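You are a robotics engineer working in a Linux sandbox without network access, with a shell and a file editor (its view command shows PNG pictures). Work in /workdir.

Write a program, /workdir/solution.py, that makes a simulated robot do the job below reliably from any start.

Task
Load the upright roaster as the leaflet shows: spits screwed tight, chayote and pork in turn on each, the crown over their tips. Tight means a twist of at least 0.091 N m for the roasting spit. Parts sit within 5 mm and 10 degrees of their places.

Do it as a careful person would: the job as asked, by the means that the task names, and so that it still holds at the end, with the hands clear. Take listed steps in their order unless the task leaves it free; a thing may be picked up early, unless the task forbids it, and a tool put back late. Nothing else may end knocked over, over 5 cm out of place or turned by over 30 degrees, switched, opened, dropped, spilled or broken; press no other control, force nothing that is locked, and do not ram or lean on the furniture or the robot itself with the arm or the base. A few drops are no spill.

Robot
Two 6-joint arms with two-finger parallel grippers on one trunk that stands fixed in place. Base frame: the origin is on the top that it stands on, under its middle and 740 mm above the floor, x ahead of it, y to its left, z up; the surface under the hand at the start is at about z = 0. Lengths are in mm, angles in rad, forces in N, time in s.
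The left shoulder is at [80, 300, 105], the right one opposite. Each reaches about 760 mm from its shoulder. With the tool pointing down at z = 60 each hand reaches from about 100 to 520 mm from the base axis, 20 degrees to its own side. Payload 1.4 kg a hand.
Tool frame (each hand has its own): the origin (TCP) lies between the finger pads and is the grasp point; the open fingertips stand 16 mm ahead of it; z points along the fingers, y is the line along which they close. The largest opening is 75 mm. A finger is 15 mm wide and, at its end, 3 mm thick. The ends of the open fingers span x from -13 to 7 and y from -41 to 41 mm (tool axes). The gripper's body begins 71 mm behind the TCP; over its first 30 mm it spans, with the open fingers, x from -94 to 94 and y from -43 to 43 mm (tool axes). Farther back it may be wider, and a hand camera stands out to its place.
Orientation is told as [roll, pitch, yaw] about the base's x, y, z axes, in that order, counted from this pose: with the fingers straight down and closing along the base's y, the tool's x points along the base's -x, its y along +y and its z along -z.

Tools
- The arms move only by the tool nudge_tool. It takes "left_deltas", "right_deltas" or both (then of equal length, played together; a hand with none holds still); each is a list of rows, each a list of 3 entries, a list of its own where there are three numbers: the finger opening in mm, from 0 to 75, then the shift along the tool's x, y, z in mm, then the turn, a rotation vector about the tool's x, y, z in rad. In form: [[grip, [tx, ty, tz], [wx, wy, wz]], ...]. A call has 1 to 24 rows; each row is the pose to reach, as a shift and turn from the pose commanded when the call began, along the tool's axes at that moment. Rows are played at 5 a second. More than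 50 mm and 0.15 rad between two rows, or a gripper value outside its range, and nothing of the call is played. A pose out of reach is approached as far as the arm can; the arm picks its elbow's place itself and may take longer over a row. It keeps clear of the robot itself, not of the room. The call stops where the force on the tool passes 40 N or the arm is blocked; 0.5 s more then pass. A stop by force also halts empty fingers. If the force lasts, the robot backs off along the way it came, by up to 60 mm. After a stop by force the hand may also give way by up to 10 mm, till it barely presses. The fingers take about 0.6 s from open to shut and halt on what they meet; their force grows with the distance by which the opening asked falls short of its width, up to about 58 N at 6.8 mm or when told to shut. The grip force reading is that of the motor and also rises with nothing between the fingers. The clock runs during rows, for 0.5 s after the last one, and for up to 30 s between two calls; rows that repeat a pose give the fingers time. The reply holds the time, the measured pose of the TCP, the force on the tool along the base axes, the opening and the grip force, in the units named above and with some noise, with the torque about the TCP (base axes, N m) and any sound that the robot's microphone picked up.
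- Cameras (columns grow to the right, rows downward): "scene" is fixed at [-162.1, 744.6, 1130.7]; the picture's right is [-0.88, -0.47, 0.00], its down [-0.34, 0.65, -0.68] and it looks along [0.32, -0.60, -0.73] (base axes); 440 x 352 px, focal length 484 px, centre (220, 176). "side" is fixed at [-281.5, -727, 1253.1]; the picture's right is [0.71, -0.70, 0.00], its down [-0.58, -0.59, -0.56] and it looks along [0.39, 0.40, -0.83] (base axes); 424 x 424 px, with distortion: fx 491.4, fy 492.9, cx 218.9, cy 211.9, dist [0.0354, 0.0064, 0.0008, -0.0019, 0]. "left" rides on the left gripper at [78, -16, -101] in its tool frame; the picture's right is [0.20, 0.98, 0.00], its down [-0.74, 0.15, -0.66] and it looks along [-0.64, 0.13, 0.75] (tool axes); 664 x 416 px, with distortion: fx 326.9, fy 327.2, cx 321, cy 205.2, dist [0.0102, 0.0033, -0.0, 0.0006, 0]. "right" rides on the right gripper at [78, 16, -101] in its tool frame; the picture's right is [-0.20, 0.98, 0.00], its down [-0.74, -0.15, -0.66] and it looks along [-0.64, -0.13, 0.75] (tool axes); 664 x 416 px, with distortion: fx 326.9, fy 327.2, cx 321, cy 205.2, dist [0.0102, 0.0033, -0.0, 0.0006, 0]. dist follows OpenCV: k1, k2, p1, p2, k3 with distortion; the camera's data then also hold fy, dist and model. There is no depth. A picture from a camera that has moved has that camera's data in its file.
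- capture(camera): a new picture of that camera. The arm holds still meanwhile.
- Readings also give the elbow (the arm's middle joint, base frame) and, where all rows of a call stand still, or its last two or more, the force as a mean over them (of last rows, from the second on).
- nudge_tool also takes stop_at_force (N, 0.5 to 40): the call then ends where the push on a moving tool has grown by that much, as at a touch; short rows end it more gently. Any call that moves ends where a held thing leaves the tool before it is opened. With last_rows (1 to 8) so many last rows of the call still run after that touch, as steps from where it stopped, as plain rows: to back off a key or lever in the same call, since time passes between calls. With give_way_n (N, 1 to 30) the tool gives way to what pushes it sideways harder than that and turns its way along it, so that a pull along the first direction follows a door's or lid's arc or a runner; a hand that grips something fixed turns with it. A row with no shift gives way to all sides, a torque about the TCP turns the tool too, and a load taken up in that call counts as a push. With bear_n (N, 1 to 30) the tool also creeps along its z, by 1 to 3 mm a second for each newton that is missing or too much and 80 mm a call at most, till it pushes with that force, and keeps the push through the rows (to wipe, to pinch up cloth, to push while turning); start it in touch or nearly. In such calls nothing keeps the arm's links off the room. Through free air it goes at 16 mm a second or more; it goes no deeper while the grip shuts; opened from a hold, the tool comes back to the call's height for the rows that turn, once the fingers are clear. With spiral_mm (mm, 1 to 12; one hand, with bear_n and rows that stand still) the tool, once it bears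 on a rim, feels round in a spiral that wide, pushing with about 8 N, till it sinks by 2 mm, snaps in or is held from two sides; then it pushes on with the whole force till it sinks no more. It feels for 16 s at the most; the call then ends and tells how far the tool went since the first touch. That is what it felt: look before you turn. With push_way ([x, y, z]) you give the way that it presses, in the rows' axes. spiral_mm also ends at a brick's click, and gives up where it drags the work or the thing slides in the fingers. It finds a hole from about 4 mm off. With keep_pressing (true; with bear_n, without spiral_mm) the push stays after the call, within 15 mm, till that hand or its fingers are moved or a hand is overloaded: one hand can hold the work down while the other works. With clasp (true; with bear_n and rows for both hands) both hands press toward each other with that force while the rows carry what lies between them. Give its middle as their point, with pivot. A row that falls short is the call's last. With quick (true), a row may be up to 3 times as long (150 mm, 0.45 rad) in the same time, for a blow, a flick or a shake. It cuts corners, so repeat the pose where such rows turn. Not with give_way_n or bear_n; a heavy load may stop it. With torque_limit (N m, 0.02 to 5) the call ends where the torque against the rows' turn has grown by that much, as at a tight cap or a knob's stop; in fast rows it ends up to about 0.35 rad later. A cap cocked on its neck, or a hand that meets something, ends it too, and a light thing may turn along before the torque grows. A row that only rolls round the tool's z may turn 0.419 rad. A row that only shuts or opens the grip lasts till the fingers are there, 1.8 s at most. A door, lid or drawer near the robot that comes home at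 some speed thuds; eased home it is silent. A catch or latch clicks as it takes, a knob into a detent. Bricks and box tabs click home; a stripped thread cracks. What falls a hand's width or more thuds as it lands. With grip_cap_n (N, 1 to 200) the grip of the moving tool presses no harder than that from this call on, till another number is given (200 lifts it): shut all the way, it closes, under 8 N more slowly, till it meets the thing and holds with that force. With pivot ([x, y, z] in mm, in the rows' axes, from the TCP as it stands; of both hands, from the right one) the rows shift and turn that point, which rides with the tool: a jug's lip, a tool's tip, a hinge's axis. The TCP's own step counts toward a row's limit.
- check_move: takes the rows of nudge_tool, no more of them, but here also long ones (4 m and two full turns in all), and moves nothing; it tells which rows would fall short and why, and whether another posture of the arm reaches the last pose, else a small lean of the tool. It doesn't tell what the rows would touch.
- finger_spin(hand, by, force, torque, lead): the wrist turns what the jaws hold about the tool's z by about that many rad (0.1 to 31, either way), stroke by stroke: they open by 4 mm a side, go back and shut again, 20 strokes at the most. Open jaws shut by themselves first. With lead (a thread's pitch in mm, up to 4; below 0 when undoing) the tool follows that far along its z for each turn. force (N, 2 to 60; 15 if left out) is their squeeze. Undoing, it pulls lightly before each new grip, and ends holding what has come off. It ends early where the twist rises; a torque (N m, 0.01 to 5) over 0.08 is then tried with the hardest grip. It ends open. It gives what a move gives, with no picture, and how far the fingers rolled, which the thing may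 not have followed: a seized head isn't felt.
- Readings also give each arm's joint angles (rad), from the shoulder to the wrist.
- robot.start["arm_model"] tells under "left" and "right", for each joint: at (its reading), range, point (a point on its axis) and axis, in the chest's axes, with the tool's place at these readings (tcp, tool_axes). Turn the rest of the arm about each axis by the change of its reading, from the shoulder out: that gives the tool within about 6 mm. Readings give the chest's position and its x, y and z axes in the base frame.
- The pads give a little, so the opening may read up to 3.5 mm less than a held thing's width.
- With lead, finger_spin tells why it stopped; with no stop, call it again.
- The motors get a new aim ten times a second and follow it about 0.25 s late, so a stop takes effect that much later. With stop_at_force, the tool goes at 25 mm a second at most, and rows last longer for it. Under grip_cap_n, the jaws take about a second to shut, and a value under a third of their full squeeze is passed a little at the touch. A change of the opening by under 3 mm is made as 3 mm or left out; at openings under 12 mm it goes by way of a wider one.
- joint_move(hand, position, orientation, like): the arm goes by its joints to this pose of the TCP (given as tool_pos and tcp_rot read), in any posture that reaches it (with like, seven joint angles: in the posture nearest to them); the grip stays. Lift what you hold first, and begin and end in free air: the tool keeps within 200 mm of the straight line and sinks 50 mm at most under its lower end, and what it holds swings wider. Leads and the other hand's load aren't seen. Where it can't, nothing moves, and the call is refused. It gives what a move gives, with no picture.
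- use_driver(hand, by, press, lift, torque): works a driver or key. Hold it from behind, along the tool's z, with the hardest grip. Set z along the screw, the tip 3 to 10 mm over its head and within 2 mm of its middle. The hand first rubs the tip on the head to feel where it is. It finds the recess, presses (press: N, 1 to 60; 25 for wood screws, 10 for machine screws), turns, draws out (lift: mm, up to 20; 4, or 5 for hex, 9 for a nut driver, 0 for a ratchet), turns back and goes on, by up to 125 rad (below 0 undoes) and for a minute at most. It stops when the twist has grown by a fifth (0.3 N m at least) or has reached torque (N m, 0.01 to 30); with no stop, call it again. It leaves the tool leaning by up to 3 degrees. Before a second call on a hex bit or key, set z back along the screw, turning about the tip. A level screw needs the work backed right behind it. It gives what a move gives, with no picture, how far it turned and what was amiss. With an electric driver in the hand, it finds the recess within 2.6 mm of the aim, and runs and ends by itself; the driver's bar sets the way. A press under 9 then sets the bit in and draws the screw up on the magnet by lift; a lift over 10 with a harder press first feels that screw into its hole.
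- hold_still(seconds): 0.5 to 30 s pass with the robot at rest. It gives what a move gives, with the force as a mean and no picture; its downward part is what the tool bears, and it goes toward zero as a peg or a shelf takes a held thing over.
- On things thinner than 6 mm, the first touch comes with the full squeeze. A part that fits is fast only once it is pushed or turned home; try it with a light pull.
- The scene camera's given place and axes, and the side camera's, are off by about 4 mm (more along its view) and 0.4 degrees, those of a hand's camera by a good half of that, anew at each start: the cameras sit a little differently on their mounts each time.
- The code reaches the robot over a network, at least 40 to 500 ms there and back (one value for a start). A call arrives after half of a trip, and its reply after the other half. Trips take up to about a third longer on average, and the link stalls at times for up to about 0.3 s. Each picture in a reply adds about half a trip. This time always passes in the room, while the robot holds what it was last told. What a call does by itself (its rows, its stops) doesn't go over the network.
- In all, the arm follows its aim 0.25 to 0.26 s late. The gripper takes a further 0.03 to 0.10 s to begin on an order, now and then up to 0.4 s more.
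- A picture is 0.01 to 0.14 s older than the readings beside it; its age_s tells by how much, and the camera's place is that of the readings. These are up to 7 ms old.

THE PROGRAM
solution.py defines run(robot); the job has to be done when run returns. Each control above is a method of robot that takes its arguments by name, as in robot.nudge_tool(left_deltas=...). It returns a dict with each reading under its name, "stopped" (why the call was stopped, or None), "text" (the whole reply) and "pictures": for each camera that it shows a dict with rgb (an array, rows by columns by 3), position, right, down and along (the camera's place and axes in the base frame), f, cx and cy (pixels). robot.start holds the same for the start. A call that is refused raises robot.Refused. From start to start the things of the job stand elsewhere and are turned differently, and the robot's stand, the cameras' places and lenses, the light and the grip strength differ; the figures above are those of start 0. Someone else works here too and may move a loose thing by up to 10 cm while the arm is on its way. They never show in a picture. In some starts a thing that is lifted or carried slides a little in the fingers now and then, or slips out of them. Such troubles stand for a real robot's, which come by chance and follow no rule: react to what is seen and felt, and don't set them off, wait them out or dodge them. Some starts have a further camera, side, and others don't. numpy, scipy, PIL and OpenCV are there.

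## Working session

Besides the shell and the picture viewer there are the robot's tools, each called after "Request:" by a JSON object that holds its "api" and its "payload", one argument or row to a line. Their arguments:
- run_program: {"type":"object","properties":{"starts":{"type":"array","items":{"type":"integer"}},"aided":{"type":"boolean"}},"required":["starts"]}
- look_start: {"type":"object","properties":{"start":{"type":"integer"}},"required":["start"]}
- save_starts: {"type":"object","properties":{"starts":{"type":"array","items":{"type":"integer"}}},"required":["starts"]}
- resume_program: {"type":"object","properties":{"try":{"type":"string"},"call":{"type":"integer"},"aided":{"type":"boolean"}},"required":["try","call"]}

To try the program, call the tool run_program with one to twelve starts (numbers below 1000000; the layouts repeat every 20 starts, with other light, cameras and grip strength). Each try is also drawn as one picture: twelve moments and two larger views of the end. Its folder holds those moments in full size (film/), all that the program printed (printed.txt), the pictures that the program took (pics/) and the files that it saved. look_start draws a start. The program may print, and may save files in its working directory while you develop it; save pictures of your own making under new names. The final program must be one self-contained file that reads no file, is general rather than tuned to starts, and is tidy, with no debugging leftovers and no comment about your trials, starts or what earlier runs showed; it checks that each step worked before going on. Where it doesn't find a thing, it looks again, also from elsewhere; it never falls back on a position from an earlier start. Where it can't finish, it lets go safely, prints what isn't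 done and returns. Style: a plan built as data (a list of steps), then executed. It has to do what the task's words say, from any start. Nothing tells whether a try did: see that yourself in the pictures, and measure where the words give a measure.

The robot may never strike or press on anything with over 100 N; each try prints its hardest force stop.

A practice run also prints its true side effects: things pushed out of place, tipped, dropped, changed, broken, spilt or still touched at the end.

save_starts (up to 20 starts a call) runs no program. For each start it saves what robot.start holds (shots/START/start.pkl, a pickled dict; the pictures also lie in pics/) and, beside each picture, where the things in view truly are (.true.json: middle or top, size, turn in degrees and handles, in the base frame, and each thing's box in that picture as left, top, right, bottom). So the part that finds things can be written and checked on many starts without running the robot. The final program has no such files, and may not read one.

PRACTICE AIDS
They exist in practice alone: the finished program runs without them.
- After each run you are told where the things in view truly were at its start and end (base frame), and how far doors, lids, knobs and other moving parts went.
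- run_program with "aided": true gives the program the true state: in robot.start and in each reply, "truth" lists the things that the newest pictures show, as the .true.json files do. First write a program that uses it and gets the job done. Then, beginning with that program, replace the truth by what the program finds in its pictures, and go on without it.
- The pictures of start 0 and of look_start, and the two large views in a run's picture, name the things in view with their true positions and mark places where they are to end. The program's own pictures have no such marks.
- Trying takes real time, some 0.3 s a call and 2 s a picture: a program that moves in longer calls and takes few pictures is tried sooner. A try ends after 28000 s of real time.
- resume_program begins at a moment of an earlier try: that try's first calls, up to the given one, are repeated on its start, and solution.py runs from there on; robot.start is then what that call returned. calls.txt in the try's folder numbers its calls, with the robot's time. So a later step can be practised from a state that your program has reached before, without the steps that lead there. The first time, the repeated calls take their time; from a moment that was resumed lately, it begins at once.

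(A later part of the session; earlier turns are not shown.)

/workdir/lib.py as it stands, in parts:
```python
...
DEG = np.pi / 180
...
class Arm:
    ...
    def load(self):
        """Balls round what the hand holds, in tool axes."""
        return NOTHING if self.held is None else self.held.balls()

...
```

```bash
cd /workdir && cat src/d_parts.py
```

```text
# ---------------------------------------------------------------- the parts' shapes
def balls(centres, radius):
    centres = np.reshape(centres, (-1, 3))
    return np.column_stack([centres, np.broadcast_to(radius, len(centres))])


def between(a, b):
    """The gap between two sets of balls."""
    return np.min(norm(a[..., None, :3] - b[:, :3]) - a[..., None, 3] - b[:, 3], axis=(-1, -2), initial=np.inf)


def stroke(a, b, count, weight=1.0):
    """Points along a straight edge, with tangents as long as each point counts."""
    a, b = np.array(a, float), np.array(b, float)
    return a + (b - a) * (np.arange(count)[:, None] + 0.5) / count, np.tile(weight * (b - a) / count, (count, 1))


def hoop(centre, radius, count, weight=1.0):
    out = heading(np.arange(count) * 2 * np.pi / count)
    return centre + radius * out, np.cross(Z, out) * weight * radius * 2 * np.pi / count


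def flanks(eye, radius, low, high, count):
    """The two lines that a cylinder round z shows to each eye."""
    spread = np.arccos(np.minimum(radius / apart(eye, 0 * Z), 1))
    points, tangents = stroke(low * Z, high * Z, count)
    return [(points + radius * heading(bearing(eye) + side * spread)[:, None], -side * tangents) for side in (-1, 1)]


def drum(eye, radius, low, high, count=24, rounded=0.0):
    """The edges that a solid cylinder shows; with rounded rims, only its outline."""
    radius, low, high = radius - rounded, low + rounded, high - rounded
    found = flanks(eye, radius, low, high, count // 6)
    for height, up in ((low, -1), (high, 1)):
        points, tangents = hoop(height * Z, radius, count)
        wall, face = eye[:, :2] @ points[:, :2].T > radius ** 2, up * (eye[:, 2:] - height) > 0
        seen = up * (1.0 * wall - face) if rounded else wall | face
        found.append((points, tangents * seen[..., None]))
    return [(p + rounded * unit(np.cross(t, p - eye[:, None])), t) for p, t in found]


def grips(heights, pitches, best_pitch, yaws=(0,), leans=(0,)):
    """Ways to hold a thing round its axis: the pads' heights, the tool's axes, and a cost for each."""
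    height, yaw, pitch, lean = (a.ravel() for a in np.meshgrid(heights, yaws, pitches, leans))
    cost = ((pitch - best_pitch) / 20) ** 2 + ((height - heights[0]) / 30) ** 2 + (yaw / 40) ** 2 + (lean / 4) ** 2
    return height, tool_axes(yaw * DEG, pitch * DEG, lean * DEG), cost


class Thing:
    """A rigid part. Its kind gives its shape, in its own axes: balls that cover it and the edges that an eye sees."""

    EDGES, PARTS, LEAST, share = "all_edges", (), 0.27, 1.0

    def __init__(self, pos, axes=np.eye(3)):
        self.pos, self.axes = np.array(pos, float), np.array(axes, float)

    def at(self, local):
        return self.pos + np.asarray(local, float) @ self.axes.T

    def moved(self, pos, axes):
        thing = copy.copy(self)
        thing.pos, thing.axes = pos, axes
        return thing

    def seen_from(self, p, axes):
        return self.moved((self.pos - p) @ axes, axes.T @ self.axes)

    def carried_by(self, p, axes):
        return self.moved(p + axes @ self.pos, axes @ self.axes)

    def adopt(self, other):
        self.pos, self.axes = other.pos, other.axes

    def balls(self):
        return balls(self.at(self.BALLS[:, :3]), self.BALLS[:, 3])

    def bounds(self):
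        """Points a little outside the thing."""
        centres, radii = self.balls()[:, :3], self.BALLS[:, 3:]
        return centres + (radii + 3) * unit(centres - self.middle)

    @property
    def middle(self):
        return self.at(self.BALLS[:, :3].mean(0))

    @property
    def tilt(self):
        return np.arccos(np.clip(self.axes[2, 2], -1, 1))

    @property
    def upright(self):
        return self.tilt < 45 * DEG

    def righted(self):
        """How a held thing comes to stand between the fingers, when it is let go on the ground."""
        return self

    def has_its_colour(self, view):
        """Bare metal has none to go by."""
        return True

    @property
    def doubt(self):
        """A cost for going after a thing that the pictures barely bore out."""
        return 60 * max(self.LEAST + 0.09 - self.share, 0)

    @property
    def play(self):
        """How far off its pose may be when the hand comes for it."""
        return self.PLAY

    def holds(self, held=None):
        """Tool poses for each way to hold the thing (or for the way it is held), at each turn in which it looks the same."""
        turns = self.axes @ rot(np.outer(np.arange(self.TURNS) * 2 * np.pi / self.TURNS, Z))
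        if held is not None:
            axes = turns[None] @ held.axes.T
            return self.pos - axes @ held.pos, axes
        height, axes, _ = self.GRIPS
        axes = turns @ axes[:, None]
        return self.at(np.outer(height, Z))[:, None] - axes @ PAD, axes


class Round(Thing):
    """Its origin is its middle; the hole runs along z."""

    EDGES, TURNS, BOTTOM, TOP = "colour_edges", 24, -ROUND_H / 2, ROUND_H / 2
    WIDTH, OPENING, SQUEEZE, LIFT = 39.0, 54.0, 3, 28.0
    PLAY, PLAY_IN_HAND, PLAY_IN_PLACE = ((5, 5, 0), (0, 0, 0)), ((3, 0.7, 1.5), (1.5, 4, 0)), ((2, 2, 4), (0, 0, 0))
    GRIPS = grips([0.0], range(-30, 41, 5), 10)
    BALLS = np.concatenate([balls(circle(0 * Z, 12.5, n=10), 8.5), balls(0 * Z, 8.5)])

    def edges(self, eye):
        mouth, tangents = hoop(0 * Z, HOLE_R - 0.3, 12, 1.5)
        return drum(eye, ROUND_R, self.BOTTOM, self.TOP, 30, 3.0) + [(mouth + np.sign(eye[:, None, 2:]) * 7.5 * Z, tangents)]

    def has_its_colour(self, view):
        uv = view.project(self.at(np.concatenate([circle(self.TOP * Z, r) for r in (9, 13, 17)])))
        shown = {kind: view.sample(np.float32(kind.colour(view)), uv)[view.shows(uv)].sum() for kind in (Chayote, Pork)}
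        return shown[type(self)] > max(12, 0.6 * sum(shown.values()))


class Chayote(Round):
    name = "chayote round"

    @staticmethod
    def colour(view):
        return (view.red < 0.07 + 0.1 * view.blue) & (view.blue < np.where(view.grey > 215, -0.1, -0.2))


class Pork(Round):
    name = "pork round"

    @staticmethod
    def colour(view):
        return (view.red + 0.6 * view.blue > 0.2) & (view.blue > -0.17) & (view.red > 0.2)


class Nut(Thing):
    """A spit's lower end. The hand leans so that the rod passes between its slide and its camera."""

    name, LEAST, TURNS = "nut", 0.2, 36
    WIDTH, OPENING, SQUEEZE, LIFT = 27.5, 42.0, 200, 18.0
    PLAY = (2.5, 2.5, 0), (0, 0, 0)
    GRIPS = grips([14.0], [-15, -19, -23], -19, leans=[0, -4, 4, -8, 8])
    BALLS = np.concatenate([balls(circle(z * Z, 8, n=6), 7.0) for z in (7, 15)])

    def edges(self, eye):
        return drum(eye, NUT_R - 0.3, 0.3, NUT_H - 0.3)


class Facets(Nut):
    def edges(self, eye):
        points, tangents = stroke(2 * Z, 17 * Z, 2)
        return [(points + NUT_R * heading(bearing(eye) + a * DEG)[:, None], tangents) for a in range(-50, 51, 20)]


class Rod(Thing):
    BALLS = balls(np.outer(np.arange(25, 110, 6), Z), 3.5)

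    def edges(self, eye, low=NUT_H + 2):
        return flanks(eye, ROD_R, low, SPIT_L - 5, 12) + flanks(eye, ROD_R / 2, SPIT_L - 4, SPIT_L, 2)


class Spit(Thing):
    """Its origin is the middle of the nut's underside; z runs to the tip."""

    name, PARTS, LEAST = "spit", (Nut, Rod, Facets), 0.24
    TURNS, BOTTOM, TOP = 36, 0.0, SPIT_L
    WIDTH, OPENING, SQUEEZE, LIFT = 6.0, 24.0, 200, 50.0
    PLAY, PLAY_IN_HAND = ((5, 5, 0), (0, 0, 0)), ((1.5, 0.5, 1), (1, 2, 0))
    GRIPS = grips([80.0, 68.0, 56.0, 92.0], range(-10, 36, 5), 0)
    PINCHES = np.array(list(itertools.product([92, 80, 66, 46], [0, 180], range(-30, 41, 5), range(-21, 22, 7))), float).T
    STEEPEST, ROCK = 62 * DEG, 17 * DEG
    BALLS = np.concatenate([Nut.BALLS, Rod.BALLS])

    def edges(self, eye):
        return [edge for part in self.PARTS for edge in part.edges(self, eye)]

    @property
    def play(self):
        return self.PLAY if self.upright else ((5, 5, 3), (0, 0, 3))

    @property
    def lean(self):
        """How far a held spit still leans when the hand has swung it as near to upright as it can."""
        return max(np.pi - self.tilt - self.STEEPEST, 0.0)

    def righted(self):
        if self.lean > self.ROCK:
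            return self
        hinge = unit(np.cross(Z, self.axes[:, 2]))
        edge, turn = self.pos + NUT_R * np.cross(self.axes[:, 2], hinge), rot(self.lean * hinge)
        return self.moved(edge + turn @ (self.pos - edge), turn @ self.axes)

    def pinches(self, chosen=slice(None)):
        """Tool poses that have the rod, as it lies, between the fingertips."""
        along, flip, pitch, lean = self.PINCHES[:, chosen, None]
        axes = rot(lean * DEG * self.axes[:, 2]) @ tool_axes(bearing(self.axes[:, 2]) + flip[..., 0] * DEG, pitch[..., 0] * DEG)
        return self.at(along * Z) - axes @ PINCH, axes


class Crown(Thing):
    """Its origin is the middle of its underside; one eye lies along x."""

    name, TURNS, BOTTOM, TOP = "crown", 3, 0.0, KNOB_Z
    WIDTH, OPENING, SQUEEZE, LIFT = 23.5, 40.0, 30, 30.0
    PLAY, PLAY_IN_HAND, PLAY_IN_PLACE = ((5, 5, 2), (0, 0, 3)), ((2, 0.7, 2), (1, 3, 3)), ((2, 2, 3), (0, 0, 2))
    GRIPS = grips([21.0], range(-10, 31, 5), 10, yaws=range(-45, 61, 15))
    BALLS = np.concatenate([balls(circle(2 * Z, r, n=3), 6.0) for r in (16, 26, 36)] + [balls([[0, 0, 8], [0, 0, 20]], 13)]
                           + [balls(circle(eye, 8, n=6), 4.5) for eye in circle(3 * Z, STUD_CIRCLE, n=3)])

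    def edges(self, eye):
        middle = STUD_CIRCLE * X + CROWN_H * Z
        arm = [hoop(middle, 12, 14), hoop(middle, 4.4, 10, 1.5)] + [stroke([18, y, 5], [40, y, 5], 3) for y in (-6.2, 6.2)]
        turns = rot(np.outer(np.arange(3) * 120 * DEG, Z))
        return drum(eye, KNOB_R, 16, KNOB_Z, 18, 2.0) + [(p @ turn.T, t @ turn.T) for turn in turns for p, t in arm]


class Roaster(Thing):
    """The foot with what has been put on it. Its origin is on the table; the first stud lies along x."""

    name, LEAST = "roaster", 0.2
    STUDS = circle(FLOOR_Z * Z, STUD_CIRCLE, n=3)
    BALLS = balls(circle(15 * Z, FOOT_R - 6, n=60), 8.0)

    def __init__(self, pos, yaw=0.0):
        super().__init__(at_height(pos, 0), rot(yaw * Z))
        self.stacks = [], [], [], []

    def level(self, k):
        """The height of the place for the next part on a stud."""
        return FLOOR_Z + (NUT_H + ROUND_H * (len(self.stacks[k]) - 1) if self.stacks[k] else 0)

    def place(self, kind, k):
        """A part in its place: next on a stud or, in the middle, over all three."""
        return kind(at_height(self.pos if k == MIDDLE else self.at(self.STUDS[k]), self.level(k % MIDDLE) - kind.BOTTOM), self.axes)

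    def balls(self):
        local = [self.BALLS] + [balls(circle(self.level(0) * Z, r, n=3), 18.0) for r in (0, 25, 52) if self.stacks[MIDDLE]]
        for k, stud in enumerate(self.STUDS):
            local.append(Spit(stud).balls() if self.stacks[k] else balls(stud + 8 * Z, 4.0))
            local += [Round(stud + (NUT_H + ROUND_H * (i + 0.5)) * Z).balls() for i in range(len(self.stacks[k]) - 1)]
        local = np.concatenate(local)
        return balls(self.at(local[:, :3]), local[:, 3])

    def edges(self, eye):
        found = [hoop(RIM_Z * Z, FOOT_R, 90, 0.5)]
        for k, stud in enumerate(self.STUDS):
            if self.stacks[k]:
                edges = Rod.edges(self, eye - stud, self.level(k) - FLOOR_Z + 1)
            else:
                edges = [(p, 2 * t) for p, t in drum(eye - stud, STUD_R, 0, STUD_H, 12, 0.5)]
            found += [(p + stud, t) for p, t in edges]
        return found


class Leaflet(Thing):
    """Its origin is the middle of its lower edge; x points behind it."""

    LEAN, HALF, LENGTH = 30 * DEG, 210.0, 295.0
    BALLS = balls(np.outer(np.linspace(-HALF, HALF, 9), Y), 1.0)

    def edges(self, eye):
        up = 150 * np.array([np.sin(self.LEAN), 0, np.cos(self.LEAN)])
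        corners = [side * self.HALF * Y for side in (-1, 1)]
        return [stroke(*corners, 40)] + [stroke(corner, corner + up, 12, 1.5) for corner in corners]


# ---------------------------------------------------------------- fitting a part to pictures
def match(thing, pos, axes, view, field):
    """For each pose, how many millimetres of the thing's edges the picture bears out, and how many it could."""
    eye = np.einsum("ni,nij->nj", view.pos - pos, axes)
    parts = [[np.broadcast_to(a, (len(pos),) + a.shape[-2:]) for a in part] for part in thing.edges(eye)]
    points, tangents = (np.concatenate(a, 1).astype(np.float32) for a in zip(*parts))
    turn = (np.swapaxes(axes, 1, 2) @ view.axes).astype(np.float32)
    local, tangents = (points - eye[:, None].astype(np.float32)) @ turn, tangents @ turn
    along = tangents[..., :2] - local[..., :2] * tangents[..., 2:] / np.maximum(local[..., 2:], 1)
    uv = view.pixel(local)
    seen, length = view.sample(field, uv), norm(along) + 1e-6
    u, v = along[..., 0], along[..., 1]
    shown = view.shows(uv)
    agree = (seen[..., 0] * (v * v - u * u) - seen[..., 1] * 2 * u * v) / length
    return (agree * shown).sum(1), (length * shown).sum(1)


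def blurred(thing, view, mm):
    field, pixels = getattr(view, thing.EDGES), mm * view.scale(thing.middle)
    return cv2.GaussianBlur(field, (0, 0), pixels) * np.hypot(1, pixels / 1.2) if pixels > 0.5 else field


def freedoms(shift=(0, 0, 0), turn=(0, 0, 0), axes=np.eye(3)):
    """The ways in which a pose may be off, as rows of shift and turn, each one standard deviation long."""
    rows = np.kron(np.eye(2), axes.T) * np.concatenate([shift, np.multiply(turn, DEG)])[:, None]
    return rows[norm(rows) > 0]


def fit(thing, views, ways, blur=2.5, about=None, count=120, rounds=9):
    """Move a thing the given ways till its edges lie best on the pictures'. Gives it, with the share borne out."""
    chance = np.random.default_rng(0)
    about = thing.middle if about is None else about
    weights = unit([min(view.scale(thing.middle), 1.6) for view in views]) ** 2

    def poses(x):
        turns = rot(x @ ways[:, 3:])
        return about + x @ ways[:, :3] + turns @ (thing.pos - about), turns @ thing.axes

    mean, spread = np.zeros(len(ways)), 1.3 * np.eye(len(ways))
    for i, mm in enumerate(blur * 0.7 ** np.arange(rounds)):
        x = mean + chance.normal(size=(count * (3 if i == 0 else 1), len(ways))) @ spread.T
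        x[0] = mean
        score = sum(w * match(thing, *poses(x), view, blurred(thing, view, mm))[0] for w, view in zip(weights, views))
        best = x[np.argsort(1.5 * norm(x) ** 2 - score)[:count // 8]]
        mean = best.mean(0)
        spread = np.linalg.cholesky(0.8 * np.cov(best.T).reshape(len(ways), -1) + 0.2 * spread @ spread.T)
    pos, axes = poses(mean[None])
    thing = thing.moved(pos[0], axes[0])
    thing.share = borne_out(thing, views)
    return thing


def borne_out(thing, views):
    """The share of a thing's edges that the pictures bear out; where it has parts, each must show."""
    if thing.PARTS:
        parts = thing.PARTS if len(views) > 1 and not thing.upright else thing.PARTS[:2]
        shares = [max(borne_out(part(thing.pos, thing.axes), views), 0) for part in parts]
        return float(np.prod(shares) ** (1 / len(shares)))
    found, could = 0.0, 1e-9
    for view in views:
        slack = np.concatenate([[0 * Z], circle(0 * Z, 1.2, view.pos - thing.pos, 6)]) * (len(views) > 1)
        a, b = match(thing, thing.pos + slack, np.tile(thing.axes, (7, 1, 1)), view, blurred(thing, view, 0.6))
        weight = min(view.scale(thing.middle), 1.6) ** 2
        found, could = found + weight * a.max(), could + weight * max(b[0], 15)
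    return float(found / could)


def best_views(thing, views, most):
    """The pictures that show a thing whole and large."""
    points = thing.balls()[:, :3]
    grades = np.array([view.shows(view.project(points), 8).mean() ** 3 * view.focal[0] / norm(view.pos - thing.middle)
                       * np.sqrt(max(unit(view.pos - thing.middle)[2], 0)) for view in views])
    return [views[i] for i in np.argsort(-grades)[:most] if grades[i] > max(0.15, 0.35 * grades.max())]
```

```bash
cd /workdir && cat src/d_stock.py src/f_cal.py; cat lg.sh tr.sh sumr.sh
```

```text
# ---------------------------------------------------------------- what lies on the table
CELL = 3.0


def grid(low, high, z, step=CELL):
    return np.moveaxis(np.mgrid[low[0]:high[0]:step, low[1]:high[1]:step, z:z + 1][..., 0], 0, -1).astype(float)


def sharpness(view, points):
    """Pixels to the millimetre that a picture gives to level ground at some points."""
    d = points - view.pos
    return view.shows(view.project(points)) * np.minimum(np.maximum(-d[..., 2], 0) * view.focal[0] / norm(d) ** 2, 1.2)


def from_above(views, cells, layers):
    """The mean of some picture layers at cells of the table, and how well each cell was seen."""
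    total, weight = 0, np.full(cells.shape[:-1], 1e-4)
    for view in views:
        w = sharpness(view, cells) ** 3
        total = total + w[..., None] * view.sample(np.float32(np.dstack(layers(view) + [view.free])), view.project(cells))
        weight += w
        view.shed()
    return np.moveaxis(total[..., :-1] / weight[..., None], -1, 0), weight ** (1 / 3)


def disc_mean(image, radius):
    disc = np.float32(cv2.getStructuringElement(cv2.MORPH_ELLIPSE, (2 * round(radius / CELL) + 1,) * 2))
    return cv2.filter2D(np.float32(image), -1, disc / disc.sum(), borderType=cv2.BORDER_CONSTANT)


def peaks(points, scores, distance, most):
    """Indices of the best scores, none close to a better one."""
    scores, found = np.array(scores, float), []
    while len(found) < most and len(scores) and scores.max() > 0:
        found.append(np.argmax(scores))
        scores[norm(points - points[found[-1]]) < distance] = 0
    return found


class Ground:
    """The height of the table, its two boards and the dish."""

    def __init__(self, foot, views):
        self.foot, self.middle, self.boards = foot, foot.pos[1], []
        cells = grid(foot.pos - [300, 520, 0], foot.pos + [260, 520, 0], BOARD_Z)
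        (wood,), _ = from_above(views, cells, lambda v: [(v.blue < -0.17) & (v.red > 0.07) & (v.red + v.blue < 0.04)])
        for patch in blobs(opened(wood > 0.6, 5), 4000)[:2]:
            middle, size, angle = cv2.minAreaRect(np.float32(cells[patch][:, :2]))
            self.boards.append((at_height(middle, 0), rot(angle * DEG * Z), np.array(size) / 2 + 1))
        if len(self.boards) < 2:
            raise Trouble("the two boards don't show")
        middle = max((middle for middle, _, _ in self.boards), key=lambda middle: middle[1])
        self.pegs = balls(middle + [[111, y, BOARD_Z + 5] for y in (-70, 10, 90)], 5.0)
        far = max(middle[0] + np.abs(axes[0, :2]) @ half for middle, axes, half in self.boards)
        self.leaflet = refit(Leaflet([far + 3, foot.pos[1], 1]), views, freedoms((6, 15, 0), (0, 0, 1)), 8)

    def barred(self, points):
        """Where no loose thing can lie: under the leaflet, off the table or at the robot's feet."""
        x, y, _ = np.moveaxis((points - self.leaflet.pos) @ self.leaflet.axes, -1, 0)
        feet = (points[..., 0] < 110) & (np.abs(np.abs(points[..., 1]) - 300) < 110) | (apart(points, 0 * Z) < 90)
        return (x > -5) & (np.abs(y) < Leaflet.HALF) | (np.abs(points[..., 1] - self.middle) > TABLE_HALF) | feet

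    def off_boards(self, points):
        """How far points lie outside the boards; below 0 on them."""
        return np.min([(np.abs((points - middle) @ axes)[..., :2] - half).max(-1) for middle, axes, half in self.boards], 0)

    def height(self, points, slack=0.0):
        r = apart(points, self.foot.pos)
        return np.select([r < FOOT_R - 14 - slack, r < FOOT_R + slack, self.off_boards(points) < slack], [FLOOR_Z, RIM_Z, BOARD_Z], 0.0)

    def level_off(self, thing):
        """Set a thing flat on the ground, where it seems to lie so."""
        heights = self.height(circle(thing.pos, 8.0, n=8))
        on_edge = np.ptp(self.height(circle(thing.pos, 24.0, n=16))) > 0
        if thing.tilt < (11 if on_edge else 25) * DEG:
            z = heights[np.argmin(np.abs(heights - thing.BOTTOM - thing.pos[2]))]
            thing.pos, thing.axes = at_height(thing.pos, z - thing.BOTTOM), rot(bearing(thing.axes[:, 0]) * Z)

    def laid_spits(self, nuts, yaws):
        """Poses in which spits would rest, with their nuts at some places."""
        nuts = nuts * [1, 1, 0] + (self.height(nuts, 5.0) + NUT_R)[:, None] * Z
        s = np.arange(40.0, 101.0, 12.0)
        under = self.height(nuts[:, None] + s[:, None] * heading(yaws)[:, None])
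        slope = ((under + ROD_R - nuts[:, 2:]) / s).max(1)
        axes = rot(yaws[:, None] * Z) @ rot((np.pi / 2 - np.arctan(slope))[:, None] * Y)
        return nuts - axes[..., 2] * NUT_H / 2, axes


def scan(thing, pos, axes, views):
    """The share of a thing's edges that the pictures bear out, for each of many rough poses."""
    middles = pos + axes @ thing.BALLS[:, :3].mean(0)
    grades = np.array([sharpness(view, middles) ** 2 for view in views])
    grades *= (grades >= np.sort(grades, 0)[-min(4, len(views))]) & (grades > 0.3 * grades.max(0))
    found, could = np.zeros(len(pos)), np.zeros(len(pos))
    for view, grade in zip(views, grades):
        chosen = np.nonzero(grade)[0]
        if len(chosen):
            field = blurred(thing.moved(np.median(pos[chosen], 0), np.eye(3)), view, 2.5)
            for part in np.array_split(chosen, 1 + len(chosen) // 2000):
                a, b = match(thing, pos[part], axes[part], view, field)
                found[part] += grade[part] * a
                could[part] += grade[part] * (b + 60)
            view.shed()
    return found / np.maximum(could, 1e-9)


def refit(thing, views, ways, most=5):
    views = best_views(thing, views, most)
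    if not views:
        thing.share = 0.0
        return thing
    thing = fit(thing, views, ways)
    for view in views:
        view.shed()
    return thing


def take_stock(views, cells, ground, wanted, known):
    """Find things among some cells of the table, besides the known; wanted tells how many there can be of each kind."""
    (green, red, busy), seen = from_above(views, cells, lambda v: [Chayote.colour(v), Pork.colour(v), norm(v.all_edges)])
    usable = (seen > 0.3) & ~ground.barred(cells)
    found = []
    for kind, colour in ((Chayote, green), (Pork, red)):
        fill = disc_mean(colour, 19)[usable]
        for i in peaks(cells[usable], fill - 0.3, 30, 8):
            found.append(refit(kind(at_height(cells[usable][i], 15)), views, freedoms((4, 4, 5), (14, 14, 0))))
            ground.level_off(found[-1])
    for thing in found:
        usable &= apart(cells, thing.pos) > 27
    places, busy = cells[::2, ::2][usable[::2, ::2]], disc_mean(busy, 14)[::2, ::2][usable[::2, ::2]]
    level = places * [1, 1, 0] + ground.height(places)[:, None] * Z
    places = places[np.argsort(-busy)[:max(len(places) // 12, 150)]]
    if wanted[Crown] and len(places):
        pos, yaws = np.repeat(places, 15, 0), np.tile(np.arange(15) * 8 * DEG, len(places))
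        pos[:, 2], axes = ground.height(pos), rot(yaws[:, None] * Z)
        for i in peaks(pos, scan(Crown(0 * Z), pos, axes, views), 30, 3):
            found.append(refit(Crown(pos[i], axes[i]), views, freedoms((3, 3, 3), (2, 2, 4))))
            ground.level_off(found[-1])
    if wanted[Spit] and len(places):
        pos, axes = ground.laid_spits(np.repeat(places, 72, 0), np.tile(np.arange(72) * 5 * DEG, len(places)))
        for i in peaks(np.hstack([pos, 40 * axes[..., 2]]), scan(Spit(0 * Z), pos, axes, views), 25, 6 + 3 * wanted[Spit]):
            found.append(refit(Spit(pos[i], axes[i]), views, freedoms((3, 3, 4), (3, 3, 0), axes[i])))
        for i in peaks(level, scan(Spit(0 * Z), level, np.tile(np.eye(3), (len(level), 1, 1)), views), 25, 3):
            found.append(refit(Spit(level[i]), views, freedoms((3, 3, 0))))
    kept = []
    for thing in sorted(found, key=lambda thing: -thing.share):
        room_left = sum(type(other) is type(thing) for other in kept) < wanted[type(thing)]
        inside = between(balls(thing.balls()[:, :3], 0)[:, None], np.concatenate([other.balls() for other in kept + known])) < 0
        if room_left and thing.share > thing.LEAST and inside.mean() < 0.1:
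            kept.append(thing)
    return kept
# ---------------------------------------------------------------- where to look from
def viewpoints(room, arm, target, distance, count=1500, lowest=100.0, seed=0):
    """Random safe postures that show a target in the upper middle of the hand's picture."""
    chance = np.random.default_rng(seed)
    out = bearing(target - arm.chain.base)
    axes = rot(out * Z) @ tool_axes(0, chance.uniform(-25, 45, count) * DEG, chance.uniform(-30, 30, count) * DEG)
    axes = axes @ rot(chance.uniform(-110, 110, (count, 1)) * DEG * Z)
    seat, lens = arm.camera(np.zeros(3), axes)
    uv = arm.lens.centre * [1, 0.56] + chance.uniform(-1, 1, (count, 2)) * [90, 15]
    rays = np.einsum("nij,nj->ni", lens, arm.lens.ray(uv) @ arm.lens.axes)
    p = target - rays * chance.uniform(*distance, (count, 1)) - seat
    keep = (rays[:, 2] < -0.5) & (p[:, 2] > lowest) & (apart(p, arm.chain.base) > 120)
    q, slack = arm.chain.solve(p[keep], axes[keep])
    q = q[(slack > 0.05) & (np.abs(q[:, 0]) < 105 * DEG)]
    return q[room.clearance(arm, q, floor=lowest - TIP_Z - 30) > 25] if len(q) else q


def in_sight(room, arm, q, points, margin=25):
    """For each posture, how many pixels to the millimetre each point would get; 0 where it wouldn't show."""
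    p, axes = arm.chain.pose(q)
    eyes, lenses = arm.camera(p, axes)
    held = np.concatenate([p[:, None] + arm.load[:, :3] @ np.swapaxes(axes, 1, 2), np.tile(arm.load[:, 3:], (len(q), 1, 1))], 2)
    free = cv2.erode(arm.finger_mask(arm.opening), np.ones((margin, margin), np.uint8), borderValue=0)
    standing = np.concatenate([room.posts, room.other(arm).body()])
    grades = np.zeros((len(q), len(points)))
    for grade, eye, lens, links in zip(grades, eyes, lenses, np.concatenate([arm.body(q, hand=False), held], 1)):
        local = (points - eye) @ lens
        shown = np.nonzero((arm.lens.sample(free, arm.lens.pixel(local)) > 0) & (local[:, 2] > 50))[0]
        rays, blocks = unit(points[shown] - eye), np.concatenate([standing, links])
        along = np.clip(rays @ (blocks[:, :3] - eye).T, 0, norm(local[shown])[:, None])
        hidden = (norm(blocks[:, :3] - eye) ** 2 - 2 * along * (rays @ (blocks[:, :3] - eye).T) + along ** 2 < blocks[:, 3] ** 2).any(1)
        grade[shown] = ~hidden * arm.lens.focal[0] / norm(local[shown]) * np.maximum(-rays[:, 2], 0)
    return grades


def tour(postures, first):
    """An order that makes a short way through some postures."""
    left, way = list(postures), [first]
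    while left:
        way.append(left.pop(int(np.argmin((np.abs(np.array(left) - way[-1]) * [2, 1, 1, 1, 1, 1]).max(1)))))
    return way[1:]


def spread_out(postures, count):
    """Some of the postures, as unlike each other as can be."""
    weights = np.array([2, 1, 1, 1.5, 1.5, 0.6])
    chosen = [postures[np.argmin(norm((postures - postures.mean(0)) * weights))]]
    while len(chosen) < min(count, len(postures)):
        chosen.append(postures[np.argmax(norm((postures[:, None] - chosen) * weights).min(1))])
    return chosen


def covering(room, arm, cells, most, seed, times=2):
    """Postures whose pictures together show each cell of the table several times."""
    chance = np.random.default_rng(seed)
    targets = cells[chance.choice(len(cells), 24)]
    pool = np.concatenate([viewpoints(room, arm, t, (240, 400), 250, 110, seed + i) for i, t in enumerate(targets)])
    worth = np.clip((in_sight(room, arm, pool, cells) - 0.4) / 0.3, 0, 1)
    chosen, missing = [], np.full(len(cells), float(times))
    while len(chosen) < most and len(pool):
        gains = np.minimum(worth, missing) @ (missing + 0.2)
        best = np.argmax(gains)
        if gains[best] < 12:
            break
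        chosen.append(pool[best])
        missing = np.maximum(missing - worth[best], 0)
        worth[np.abs(pool - pool[best]).max(1) < 0.35] = 0
    return chosen


#!/bin/bash
# lg.sh run step [-a]: log from step on
f=$(ls -d /workdir/runs/$1* | tail -1)/log.txt
if [ "$3" = "-a" ]; then sed -n "/=== step $2 /,\$p" $f; else sed -n "/=== step $2 /,\$p" $f | grep -v '^ *[0-9.]* *#[0-9]'; fi | grep -v "< sight_held\|> sight\|> peek\|< peek\|> loose\|> best_\|> settle\|> lower\|stroke_room\|best_turn\|> let_go\|< loose" | sed 's/; the commanded.*//; s/stopped in row/STOP/; s/the force on the tool changed by as much as was asked/touch/; s/{.grip_cap_n.: 200}//; s/nudge //; s/stop_at_force/s/; s/  */ /g; s/ cpu[0-9.]*//; s/fits\///; s/\[ /[/g; s/ \]/]/g' | cut -c1-${W:-170}
#!/bin/bash
# tr.sh run n [before]: log lines before the n-th trouble
f=$(ls -d /workdir/runs/$1* | tail -1)/log.txt
l=$(grep -n "> recover" $f | sed -n ${2}p | cut -d: -f1)
head -$l $f | grep -v "< sight_held\|> sight\|< peek\|> loose\|> best_\|> settle\|> lower\|stroke_room\|best_turn\|> let_go\|< loose\|> grasp\|< fetch TR\|< set_spit TR\|< slip_on TR\|< stand_up TR\|< screw_tight TR\|> recover" | tail -${3:-10} | sed 's/; the commanded.*//; s/stopped in row/STOP/; s/the force on the tool changed by as much as was asked/touch/; s/{.grip_cap_n.: 200}//; s/nudge //; s/stop_at_force/s/; s/  */ /g; s/ cpu[0-9.]*//; s/fits\///; s/\[ /[/g; s/ \]/]/g; s/ Tz [-0-9.]*//' | cut -c1-${W:-150}
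#!/bin/bash
for d in /workdir/runs/$1*; do echo "== ${d##*/}"; cut -c1-${W:-130} $d/printed.txt | sed 's/ on its stud//; s/ round on spit / /; s/put a //'; done
```

```bash
cd /workdir && echo '{"stock":1}' > cfg.json && W=110 ./sumr.sh 048 && ./tr.sh 048_start61 1 30
```

```text
== 048_start61
screw spit 1 tight: the left hand was stopped: stopped in row 18 (left hand): the arm was blocked; the command
screw spit 1 tight: the right hand gets no view
screw spit 2 tight: the left hand gets no view
screw spit 3 tight: the right hand gets no view
screw spit 3 tight: the left hand gets no view
screw spit 3 tight: no clear way for the left hand
chayote 3 (layer 3): the left hand gets no view
pork 3 (layer 4): the right hand gets no view
end t=4003 cpu=355 mem=363
== 048_start64
pork 2 (layer 2): the left hand lost its hold
pork 2 (layer 2): no pork round could be brought within reach
chayote 1 (layer 3): the left hand gets no view
chayote 3 (layer 3): the left hand gets no view
pork 3 (layer 4): the right hand gets no view
end t=3583 cpu=331 mem=345
== 048_start65
screw spit 1 tight: the right hand gets no view
set spit 3: the right hand gets no view
pork 1 (layer 2): the right hand lost its hold
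pork 1 (layer 2): the right hand lost its hold
chayote 3 (layer 3): the left hand gets no view
end t=2905 cpu=235 mem=334
== 048_start66
screw spit 1 tight: the right hand gets no view
screw spit 2 tight: the left hand gets no view
chayote 3 (layer 3): the left hand was stopped: stopped in row 21 (left hand): the arm was
chayote 3 (layer 3): the left hand gets no view
chayote 3 (layer 3): the left hand lost its hold
chayote 3 (layer 3): no chayote round is to be seen
chayote 3 (layer 3): no chayote round is to be seen
chayote 3 (layer 3): no chayote round is to be seen
chayote 3 (layer 3): no chayote round is to be seen
chayote 3 (layer 3): no chayote round is to be seen
FAILED at 15 chayote 3 (layer 3)
end t=2538 cpu=298 mem=357
== 048_start67
screw spit 3 tight: the right hand gets no view
chayote 1 (layer 3): the chayote round is not where it was
chayote 3 (layer 3): no chayote round could be brought within reach
chayote 3 (layer 3): no chayote round could be brought within reach
chayote 3 (layer 3): no chayote round could be brought within reach
chayote 3 (layer 3): no chayote round could be brought within reach
chayote 3 (layer 3): no chayote round could be brought within reach
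chayote 3 (layer 3): no chayote round could be brought within reach
chayote 3 (layer 3): no chayote round could be brought within reach
chayote 3 (layer 3): no chayote round could be brought within reach
FAILED at 15 chayote 3 (layer 3)
end t=3443 cpu=576 mem=282
== 048_start68
screw spit 1 tight: the right hand gets no view
end t=1831 cpu=189 mem=502
== 048_start72
chayote 3 (layer 3): the left hand gets no view
end t=2242 cpu=161 mem=429
== 048_start76
screw spit 1 tight: the right hand gets no view
screw spit 2 tight: the right hand gets no view
screw spit 2 tight: the left hand gets no view
chayote 3 (layer 1): the left hand lost its hold
chayote 3 (layer 3): no chayote round could be brought within reach
chayote 3 (layer 3): no chayote round could be brought within reach
chayote 3 (layer 3): no chayote round could be brought within reach
chayote 3 (layer 3): no chayote round could be brought within reach
chayote 3 (layer 3): no chayote round could be brought within reach
chayote 3 (layer 3): no chayote round could be brought within reach
chayote 3 (layer 3): no chayote round could be brought within reach
chayote 3 (layer 3): no chayote round could be brought within reach
FAILED at 15 chayote 3 (layer 3)
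end t=2414 cpu=270 mem=268
 320.4 #255 l 2 p [398. 2.6 104.6] F [-1.3 1. -0.8] gap 20.0 0.1 
 320.4 > withdraw left
 322.5 #256 l 7 p [398.5 3.8 153.6] F [-2.3 2.4 -1.6] gap 20.0 0.1 
 322.5 < set_spit None
 322.5 === step 2 screw spit 1 tight call 256
 322.5 > screw_tight 0
 322.5 > wind spit@[400.2 14.3 9.] tilt0 yaw-0 1300 6.70
 322.5 > take_hold left spit@[400.2 14.3 9.] tilt0 yaw-0 arr
 322.5 > examine left spit@[400.2 14.3 9.] tilt0 yaw-0 [397.6 16.6 148.4] arr
 322.5 > peek left [397.6 16.6 148.4] arr arr
 329.1 #259 l 20 p [398. 2.1 155.8] F [1.8 -1. 0.2] gap 75.0 0.1 
 329.1 fit 260_008_spit spit@[402.9 15.5 9.] tilt0 yaw-0 moved [2.6 1.2 0.] turn [0. 0. 0.] share 0.39 
 332.1 #264 l 5 p [398.5 5.6 154.5] F [4.2 -3.4 1.8] gap 24.0 0.0 
 333.3 #265 l 2 p [400.5 5. 156.5] F [3.2 -1.3 0.6] gap 24.0 0.1 
 333.3 < settle [-0.2 -0.2 -0.4]
 335.9 #266 l 9 {'s': 9.0} p [399.8 4.5 111.] F [3.4 -2.4 1.4] gap 24.0 0.0 
 337.7 #267 l 5 {'s': 6.0} p [399.7 4.3 106.2] F [1.3 -1.4 0.6] gap 24.0 0.0 
 339.9 #268 l 6 p [400.2 4.7 106.1] F [1.2 0.1 0.2] gap 6.0 57.0 
 339.9 < take_hold [6,32]
 345.4 #269 l 24 p [406.4 3.6 101.8] F [-10.2 8.1 0.5] gap 6.0 57.5 
 346.6 #270 l 2 p [410.6 -0.6 101.9] F [-17.3 11.1 0.2] gap 6.0 56.9 
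 346.6 OFF left [4.7 -4.6 -0.3] dq [0. -0.4 0.8 -2.9 -0.4 4.3] q [39. 41.8 51.7 84.3 71.2 -100.3] slack 0.01
 348.0 #271 l 2 p [413.9 -3.5 102.9] F [1.2 -1.7 -0.1] gap 20.0 0.1 
 353.6 #272 l 24 p [399.7 3.2 106.6] F [-2.2 2.1 -1.9] gap 20.0 0.1 
 357.9 #273 l 18 p [398.8 -3. 105.1] F [-2.1 3.3 -2.1] gap 20.0 0.0 
 360.1 #274 l 6 p [402.6 -6.5 105.6] F [1.7 -0.2 0.5] gap 6.2 56.9 
 365.6 #275 l 24 p [408.6 1.4 107.6] F [0.2 0.5 -1.3] gap 6.0 57.1 
 370.5 #276 l 18 p [414. -1.4 104.7] F [-3.1 1.9 3.9] gap 6.2 57.3 STOP 18 (left hand): the arm was blocked
 371.4 #277 joint l p [414.5 -1.5 104.8] F [-0.5 -0.4 1.2] gap 6.2 56.7 {'stops so far': 1}
 371.4 < wind TROUBLE the left hand was stopped: STOP 18 (left hand): the arm was blocked
```

```bash
cd /workdir && python3 -c "
import pickle,glob,numpy as np
from lib import *
import lib,sys
np.set_printoptions(precision=1,suppress=True,linewidth=200)
i,job,tr=pickle.load(open(sorted(glob.glob('runs/048_start61/ck_*'))[2],'rb'))
print(job.arms[0].chain.range.T/DEG)
"; grep -h OFF runs/048*/log.txt | sed 's/  */ /g; s/\[ /[/g' | cut -c1-150 | head -50
```

```text
[[-148.  -88.    2.  -88.    2. -118.]
 [ 173.  118.  175.   88.  178.  118.]]
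 250.4 OFF right [1.5 -1.3 -5. ] dq [-0.1 0.2 -0.2 0.4 1.5 -0.5] q [39.2 5.9 131.1 36.7 31.5 93.7] slack 0.40
 282.9 OFF left [-4.5 2.4 0.6] dq [0.4 -0.3 0.1 0.9 -0.2 0.3] q [59.5 4.6 107.8 61.8 80.7 97.6] slack 0.36
 284.9 OFF left [-5.1 0.6 -0.3] dq [0.6 -0. 0.1 0.5 -0.4 0.5] q [59.7 5.1 108.7 60.4 80.7 97.5] slack 0.37
 294.5 OFF left [-4.6 1. -5.1] dq [0.5 0.2 0.5 0.6 0.7 0.5] q [33.8 27. 75.6 70.6 81.8 111.1] slack 0.13
 295.9 OFF left [-4.5 1.2 -3.9] dq [0.4 0.3 0.1 1. 0.4 0.1] q [33.5 27.1 75.1 70.5 81.6 110.8] slack 0.13
 297.1 OFF left [-6.3 -1.3 -3.6] dq [0.4 0.2 0.3 0.6 -0.5 -0.3] q [33.5 26.9 75.6 70.2 81.6 111.3] slack 0.11
 298.2 OFF left [-6.4 -1.3 -4.7] dq [0.5 0.2 0.6 0.5 -0.4 0.6] q [33.5 27. 75.4 70.2 81.6 111.1] slack 0.13
 346.6 OFF left [4.7 -4.6 -0.3] dq [0. -0.4 0.8 -2.9 -0.4 4.3] q [39. 41.8 51.7 84.3 71.2 -100.3] slack 0.01
 374.1 OFF left [8.8 -5.2 -0.2] dq [-0. -0.4 0.9 -3.3 0.4 1.4] q [38.7 42.3 48.1 83.9 71.4 -98.3] slack 0.01
 458.5 OFF left [4. -2.4 1.8] dq [-0.1 0.4 -1.1 -0.4 0.1 -1. ] q [43.4 47.3 44. 85.6 110.1 93.5] slack 0.03
 493.8 OFF left [4.9 -1.2 1.7] dq [-0. -0.5 0.5 -1.6 0.6 0.9] q [38.7 44.4 49.3 80.5 70.8 -90.6] slack 0.04
 517.0 OFF left [4.8 -1.5 1.2] dq [-0.1 -0.1 -0.1 -1.1 0.5 0.7] q [38.7 44.8 48.7 80.9 70.6 -90.8] slack 0.04
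 563.6 OFF left [4.9 -0.8 1.3] dq [-0.1 -0.1 -0. -1.2 0.6 1.4] q [38.7 44.8 48.8 80.9 70.8 -90. ] slack 0.04
 586.9 OFF left [5.3 -0.6 1.7] dq [-0.1 -0.6 0.7 -1.8 0.6 1.3] q [38.6 44.3 49.6 80.2 70.7 -90.2] slack 0.04
 604.5 OFF left [6.3 1.9 1.7] dq [-0.1 0.1 -0.5 -0.7 1.5 1.2] q [38.7 42.2 53.3 75.7 72.1 -79.5] slack 0.06
 607.9 OFF left [8.6 -6.9 0.3] dq [0. -0.2 0.6 -3.2 0.1 0.8] q [38.7 45. 41.3 83.2 71.3 -79.8] slack 0.02
1010.0 OFF left [12.1 -10.8 3.3] dq [0.1 -1. 1.8 -5.3 -0.3 0.7] q [36.6 44.9 38.1 82.6 66. -76.4] slack 0.00
1841.1 OFF left [2.6 0.6 -4.6] dq [-0.2 0.3 -0.2 0.3 1.4 -0.5] q [35.4 2.4 136.2 27.5 29.6 99.8] slack 0.31
2035.8 OFF right [2.9 0.4 4.1] dq [-0.2 -0.5 -0.4 -0.3 0.4 -0.8] q [59.1 6.6 93.1 74. 86.1 98.5] slack 0.24
2260.4 OFF left [0.6 5.6 -2.1] dq [-0.7 -0.4 0.4 0.6 0.5 -0.9] q [21.8 7. 98.7 45.5 47.4 60.6] slack 0.32
2270.1 OFF left [4.7 1.9 -0.7] dq [-0.5 0.1 -0.1 -0.2 0.6 0.1] q [43.5 12.7 70.8 72.8 64.9 15.2] slack 0.14
3088.2 OFF right [-3.7 5.5 -1.4] dq [0.4 -0.5 0.7 0.3 -0.6 0.5] q [-12.9 7.5 114.3 30.9 90.8 2.4] slack 0.43
3151.9 OFF left [-9.2 0.8 4.1] dq [0.8 -1. 0.7 0.3 -0.4 0.9] q [72.9 37.8 67.9 44.4 89.3 -3.2] slack 0.12
3254.1 OFF left [-6.3 0.1 -0.3] dq [-1. 0.6 -0.3 1. 1.1 -0.7] q [-64.8 -26.3 142.1 70.6 69.5 -113.2] slack 0.09
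3547.1 OFF right [-4.8 1. -2.6] dq [0.4 0.2 0.3 0.6 0.6 0.4] q [-8.2 -2.6 123.2 54.2 66. -83.1] slack 0.39
3549.4 OFF right [-3.5 5.2 -1.3] dq [0.6 -0.2 0.6 0.1 -0.6 0.7] q [-8.3 -2.6 123.4 53.6 65.9 -82.8] slack 0.39
3551.2 OFF right [-4.4 4.4 0.4] dq [0.6 -0.3 0.2 0.9 -0.4 0.3] q [-8.3 -1.1 127. 48.9 65.8 -82.9] slack 0.39
3954.0 OFF right [2.6 4. -2.8] dq [-0.1 0.2 0.4 -1.2 -0.6 -0.6] q [46.4 36.8 42.3 85. 87.8 -11. ] slack 0.02
 167.9 OFF right [0.4 -0.9 -6.8] dq [0.2 -0.3 1.2 -0.6 0.9 -0.1] q [44.1 -22.3 107.9 68.5 55.4 72.1] slack 0.18
 756.2 OFF left [-4.8 -2.4 0.8] dq [0.1 -0.1 -0.1 0.5 -1.3 0.9] q [35.5 35.9 61.3 87.3 74.3 -105.5] slack 0.02
 859.0 OFF left [-4.8 -1.8 0.2] dq [0.1 -0.6 1. -0.5 -1.3 1.6] q [35.4 35.3 62.4 86.4 74.3 -104.8] slack 0.02
 876.7 OFF left [-4.5 -2.3 1. ] dq [0.2 -0.4 0.5 -0.1 -1. 1.1] q [35.5 34.4 63.7 83.5 74.1 -94.9] slack 0.08
1380.0 OFF left [4.5 3.3 -0.9] dq [-0. 0.7 -0.3 -0.8 -0.6 0.7] q [-57.1 1. 80.9 83.3 73.1 20.6] slack 0.07
1392.8 OFF right [-5.7 5.1 -4.4] dq [1.1 -0.3 0.6 1.2 1. 0.1] q [-31.3 -23.5 109.9 73.8 79.5 58.6] slack 0.17
1400.6 OFF right [0.9 -4.8 1.4] dq [-0.5 -0.2 -0.4 0.1 0.7 -0.9] q [3.6 15.4 63.9 83. 61.1 69.7] slack 0.09
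1483.7 OFF left [-5.7 -0.7 2.8] dq [0.2 -1.2 1.4 0.1 0.5 0.8] q [-1.1 41.1 61.7 66.3 78.4 -46.3] slack 0.09
1606.0 OFF left [-0.6 -0.7 -5.3] dq [-0.1 -0. 0. 0.4 -1.8 -0.6] q [44.8 -0.2 136.5 34. 149.9 -101.2] slack 0.30
1765.5 OFF left [-3.6 0.6 -3.8] dq [0.1 0.2 0.3 0.3 -0.7 -0.2] q [57.2 23.6 81.9 73.1 95.3 -103.6] slack 0.20
2094.0 OFF left [-0.3 4.9 -1.4] dq [0. -1.3 2.6 -1.3 0.2 -0.4] q [79.6 42.3 63.5 62.3 122.6 59.8] slack 0.09
2096.6 OFF left [-1.7 2.8 -5. ] dq [-0. 0. 0.8 -0.3 -0.7 -0.9] q [83.9 38.6 72.3 56.2 129.6 61.8] slack 0.14
2177.2 OFF right [-5.4 -1.5 1.3] dq [-0. -0.2 -0.2 1.1 -1.1 -0.5] q [50.3 -15.2 99.9 76.3 86.8 110.8] slack 0.12
2518.6 OFF right [-6.2 1.9 -3.3] dq [0.6 -0.1 0.4 0.3 -1.3 0. ] q [61.3 8.2 84.4 82.5 108.7 -79.1] slack 0.10
2551.4 OFF left [1.6 5. -2.5] dq [-0.3 0.1 0.3 0.4 0.6 -0.1] q [58.1 29.2 84.2 56.4 79.2 -46.3] slack 0.22
2602.1 OFF right [-4.8 -3.7 -2.1] dq [-0.4 -0.1 0.5 0.7 -0.3 0.6] q [27.8 4.4 115.7 47.2 86.9 -17.8] slack 0.46
2886.5 OFF left [4.7 -0.9 -5. ] dq [2.1 -0.6 1.6 -1.6 1.4 2.6] q [-60.7 -21. 99.8 82. 82.9 85.5] slack 0.08
3188.3 OFF right [-6.9 0. -1.2] dq [-0.1 -0.6 0.7 0.8 0.3 -0. ] q [-11.8 5.4 116.9 42.5 67.6 -55. ] slack 0.47
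3210.6 OFF right [-4.1 2.5 -2.6] dq [0.5 -1.4 3. -2.3 -0.2 0.2] q [47.9 30.5 59.4 59.3 92.9 1.5] slack 0.07
3452.0 OFF right [-4.5 -4.6 -0.6] dq [-0.4 -0.7 0.9 0.2 0.7 -0.8] q [5.3 8.4 114.1 63.2 83.7 61.9] slack 0.44
3560.2 OFF right [-2.7 -1.7 -4.1] dq [-0. 0.4 0. 0.8 -0.6 -0.4] q [55. 27.9 63.9 65.1 108.3 33.5] slack 0.11
 274.3 OFF right [2.8 -0.5 4.8] dq [-0.4 -0.5 -0.5 0.2 0.3 -0.8] q [58. 7.3 96.2 76.5 85.4 98.3] slack 0.20
```

```bash
cd /workdir && grep -h "calibrated" runs/048*/log.txt | sed 's/  */ /g; s/\[ /[/g; s/roast.*offsets//' | cut -c1-150; grep -h OFF runs/048*61/log.txt runs/048*6[4-8]/log.txt runs/048*7?/log.txt | python3 -c "
import sys,re,numpy as np
for l in sys.stdin:
    a=[np.array(x.split(),float) for x in re.findall(r'\[([^\]]*)\]',l)]
    if a[2][3]>83 or abs(a[2][5])>112: print(l.split()[0],l.split()[2],a[1],a[2])
"
```

```text
 51.2 calibrated left 10 misfit 0.62  [0.1 0.3 0.1 4.1 -1.7 2. ]
 145.4 calibrated right 10 misfit 0.61  [-0.7 0.6 -0.9 4. -1.9 -0.6]
 55.9 calibrated left 10 misfit 0.47  [-0. 1. 0.1 -0.4 -0.8 0.9]
 142.9 calibrated right 10 misfit 0.56  [-1.2 0.5 0.4 -0.8 -2.9 1.2]
 48.2 calibrated right 10 misfit 0.55  [0.1 0.1 -0.2 -1.8 -0.7 -0.6]
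 142.5 calibrated left 10 misfit 0.52  [-0.9 0.3 0.2 0.7 -2.9 0.4]
 39.5 calibrated right 10 misfit 0.47  [-0. 0.2 -0.1 -0.1 0.5 -1.2]
 110.1 calibrated left 10 misfit 0.55  [-0.4 -0.2 -0.5 -0.4 -1.3 1.8]
 46.3 calibrated right 10 misfit 0.45  [-0. 0.1 -0.1 -0.3 -2. -0.5]
 137.3 calibrated left 10 misfit 0.48  [-0.1 -0.2 -0.3 1.4 2.5 2.5]
 40.0 calibrated right 10 misfit 0.68  [-0. 0.6 -0.7 2.4 -1. -0.6]
 120.4 calibrated left 10 misfit 0.56  [-1. 0.4 -0.4 0.1 -2.1 0.7]
 50.2 calibrated left 10 misfit 0.50  [0. 0.3 -0.3 -0.5 1.7 1. ]
 246.1 calibrated right 7 misfit 0.60  [0.1 0.7 -0.2 -0.7 -1.3 -5.6]
 39.6 calibrated right 10 misfit 0.55  [0. 0.6 0.2 0.8 -2.8 2. ]
 111.2 calibrated left 10 misfit 0.43  [-0.9 -0.1 -0.5 -3.6 -0.3 2. ]
346.6 left [ 0.  -0.4  0.8 -2.9 -0.4  4.3] [  39.    41.8   51.7   84.3   71.2 -100.3]
374.1 left [-0.  -0.4  0.9 -3.3  0.4  1.4] [ 38.7  42.3  48.1  83.9  71.4 -98.3]
458.5 left [-0.1  0.4 -1.1 -0.4  0.1 -1. ] [ 43.4  47.3  44.   85.6 110.1  93.5]
607.9 left [ 0.  -0.2  0.6 -3.2  0.1  0.8] [ 38.7  45.   41.3  83.2  71.3 -79.8]
3254.1 left [-1.   0.6 -0.3  1.   1.1 -0.7] [ -64.8  -26.3  142.1   70.6   69.5 -113.2]
3954.0 right [-0.1  0.2  0.4 -1.2 -0.6 -0.6] [ 46.4  36.8  42.3  85.   87.8 -11. ]
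756.2 left [ 0.1 -0.1 -0.1  0.5 -1.3  0.9] [  35.5   35.9   61.3   87.3   74.3 -105.5]
859.0 left [ 0.1 -0.6  1.  -0.5 -1.3  1.6] [  35.4   35.3   62.4   86.4   74.3 -104.8]
876.7 left [ 0.2 -0.4  0.5 -0.1 -1.   1.1] [ 35.5  34.4  63.7  83.5  74.1 -94.9]
1380.0 left [-0.   0.7 -0.3 -0.8 -0.6  0.7] [-57.1   1.   80.9  83.3  73.1  20.6]
295.8 right [ 0.4 -1.2  1.  -0.5 -0.2 -0.8] [ 31.7  27.9  66.8  85.1  91.6 108.2]
262.9 right [-0.6 -0.  -0.9  0.1 -0.6 -0.9] [ 31.9  28.2  65.4  86.   94.  107.2]
90.6 left [-0.   0.2  0.5 -0.1 -0.6 -0.8] [ 70.7  20.9  79.3  70.1 119.6 112.7]
122.0 left [-0.8  0.7 -1.   0.2  0.5 -1.6] [ 48.7 -13.8 104.8  84.4  79.4  26.9]
868.3 right [ 0.4 -1.   2.6 -1.3 -1.1 -0.4] [ 44.5  26.4  70.1  83.1  93.4 105.5]
```

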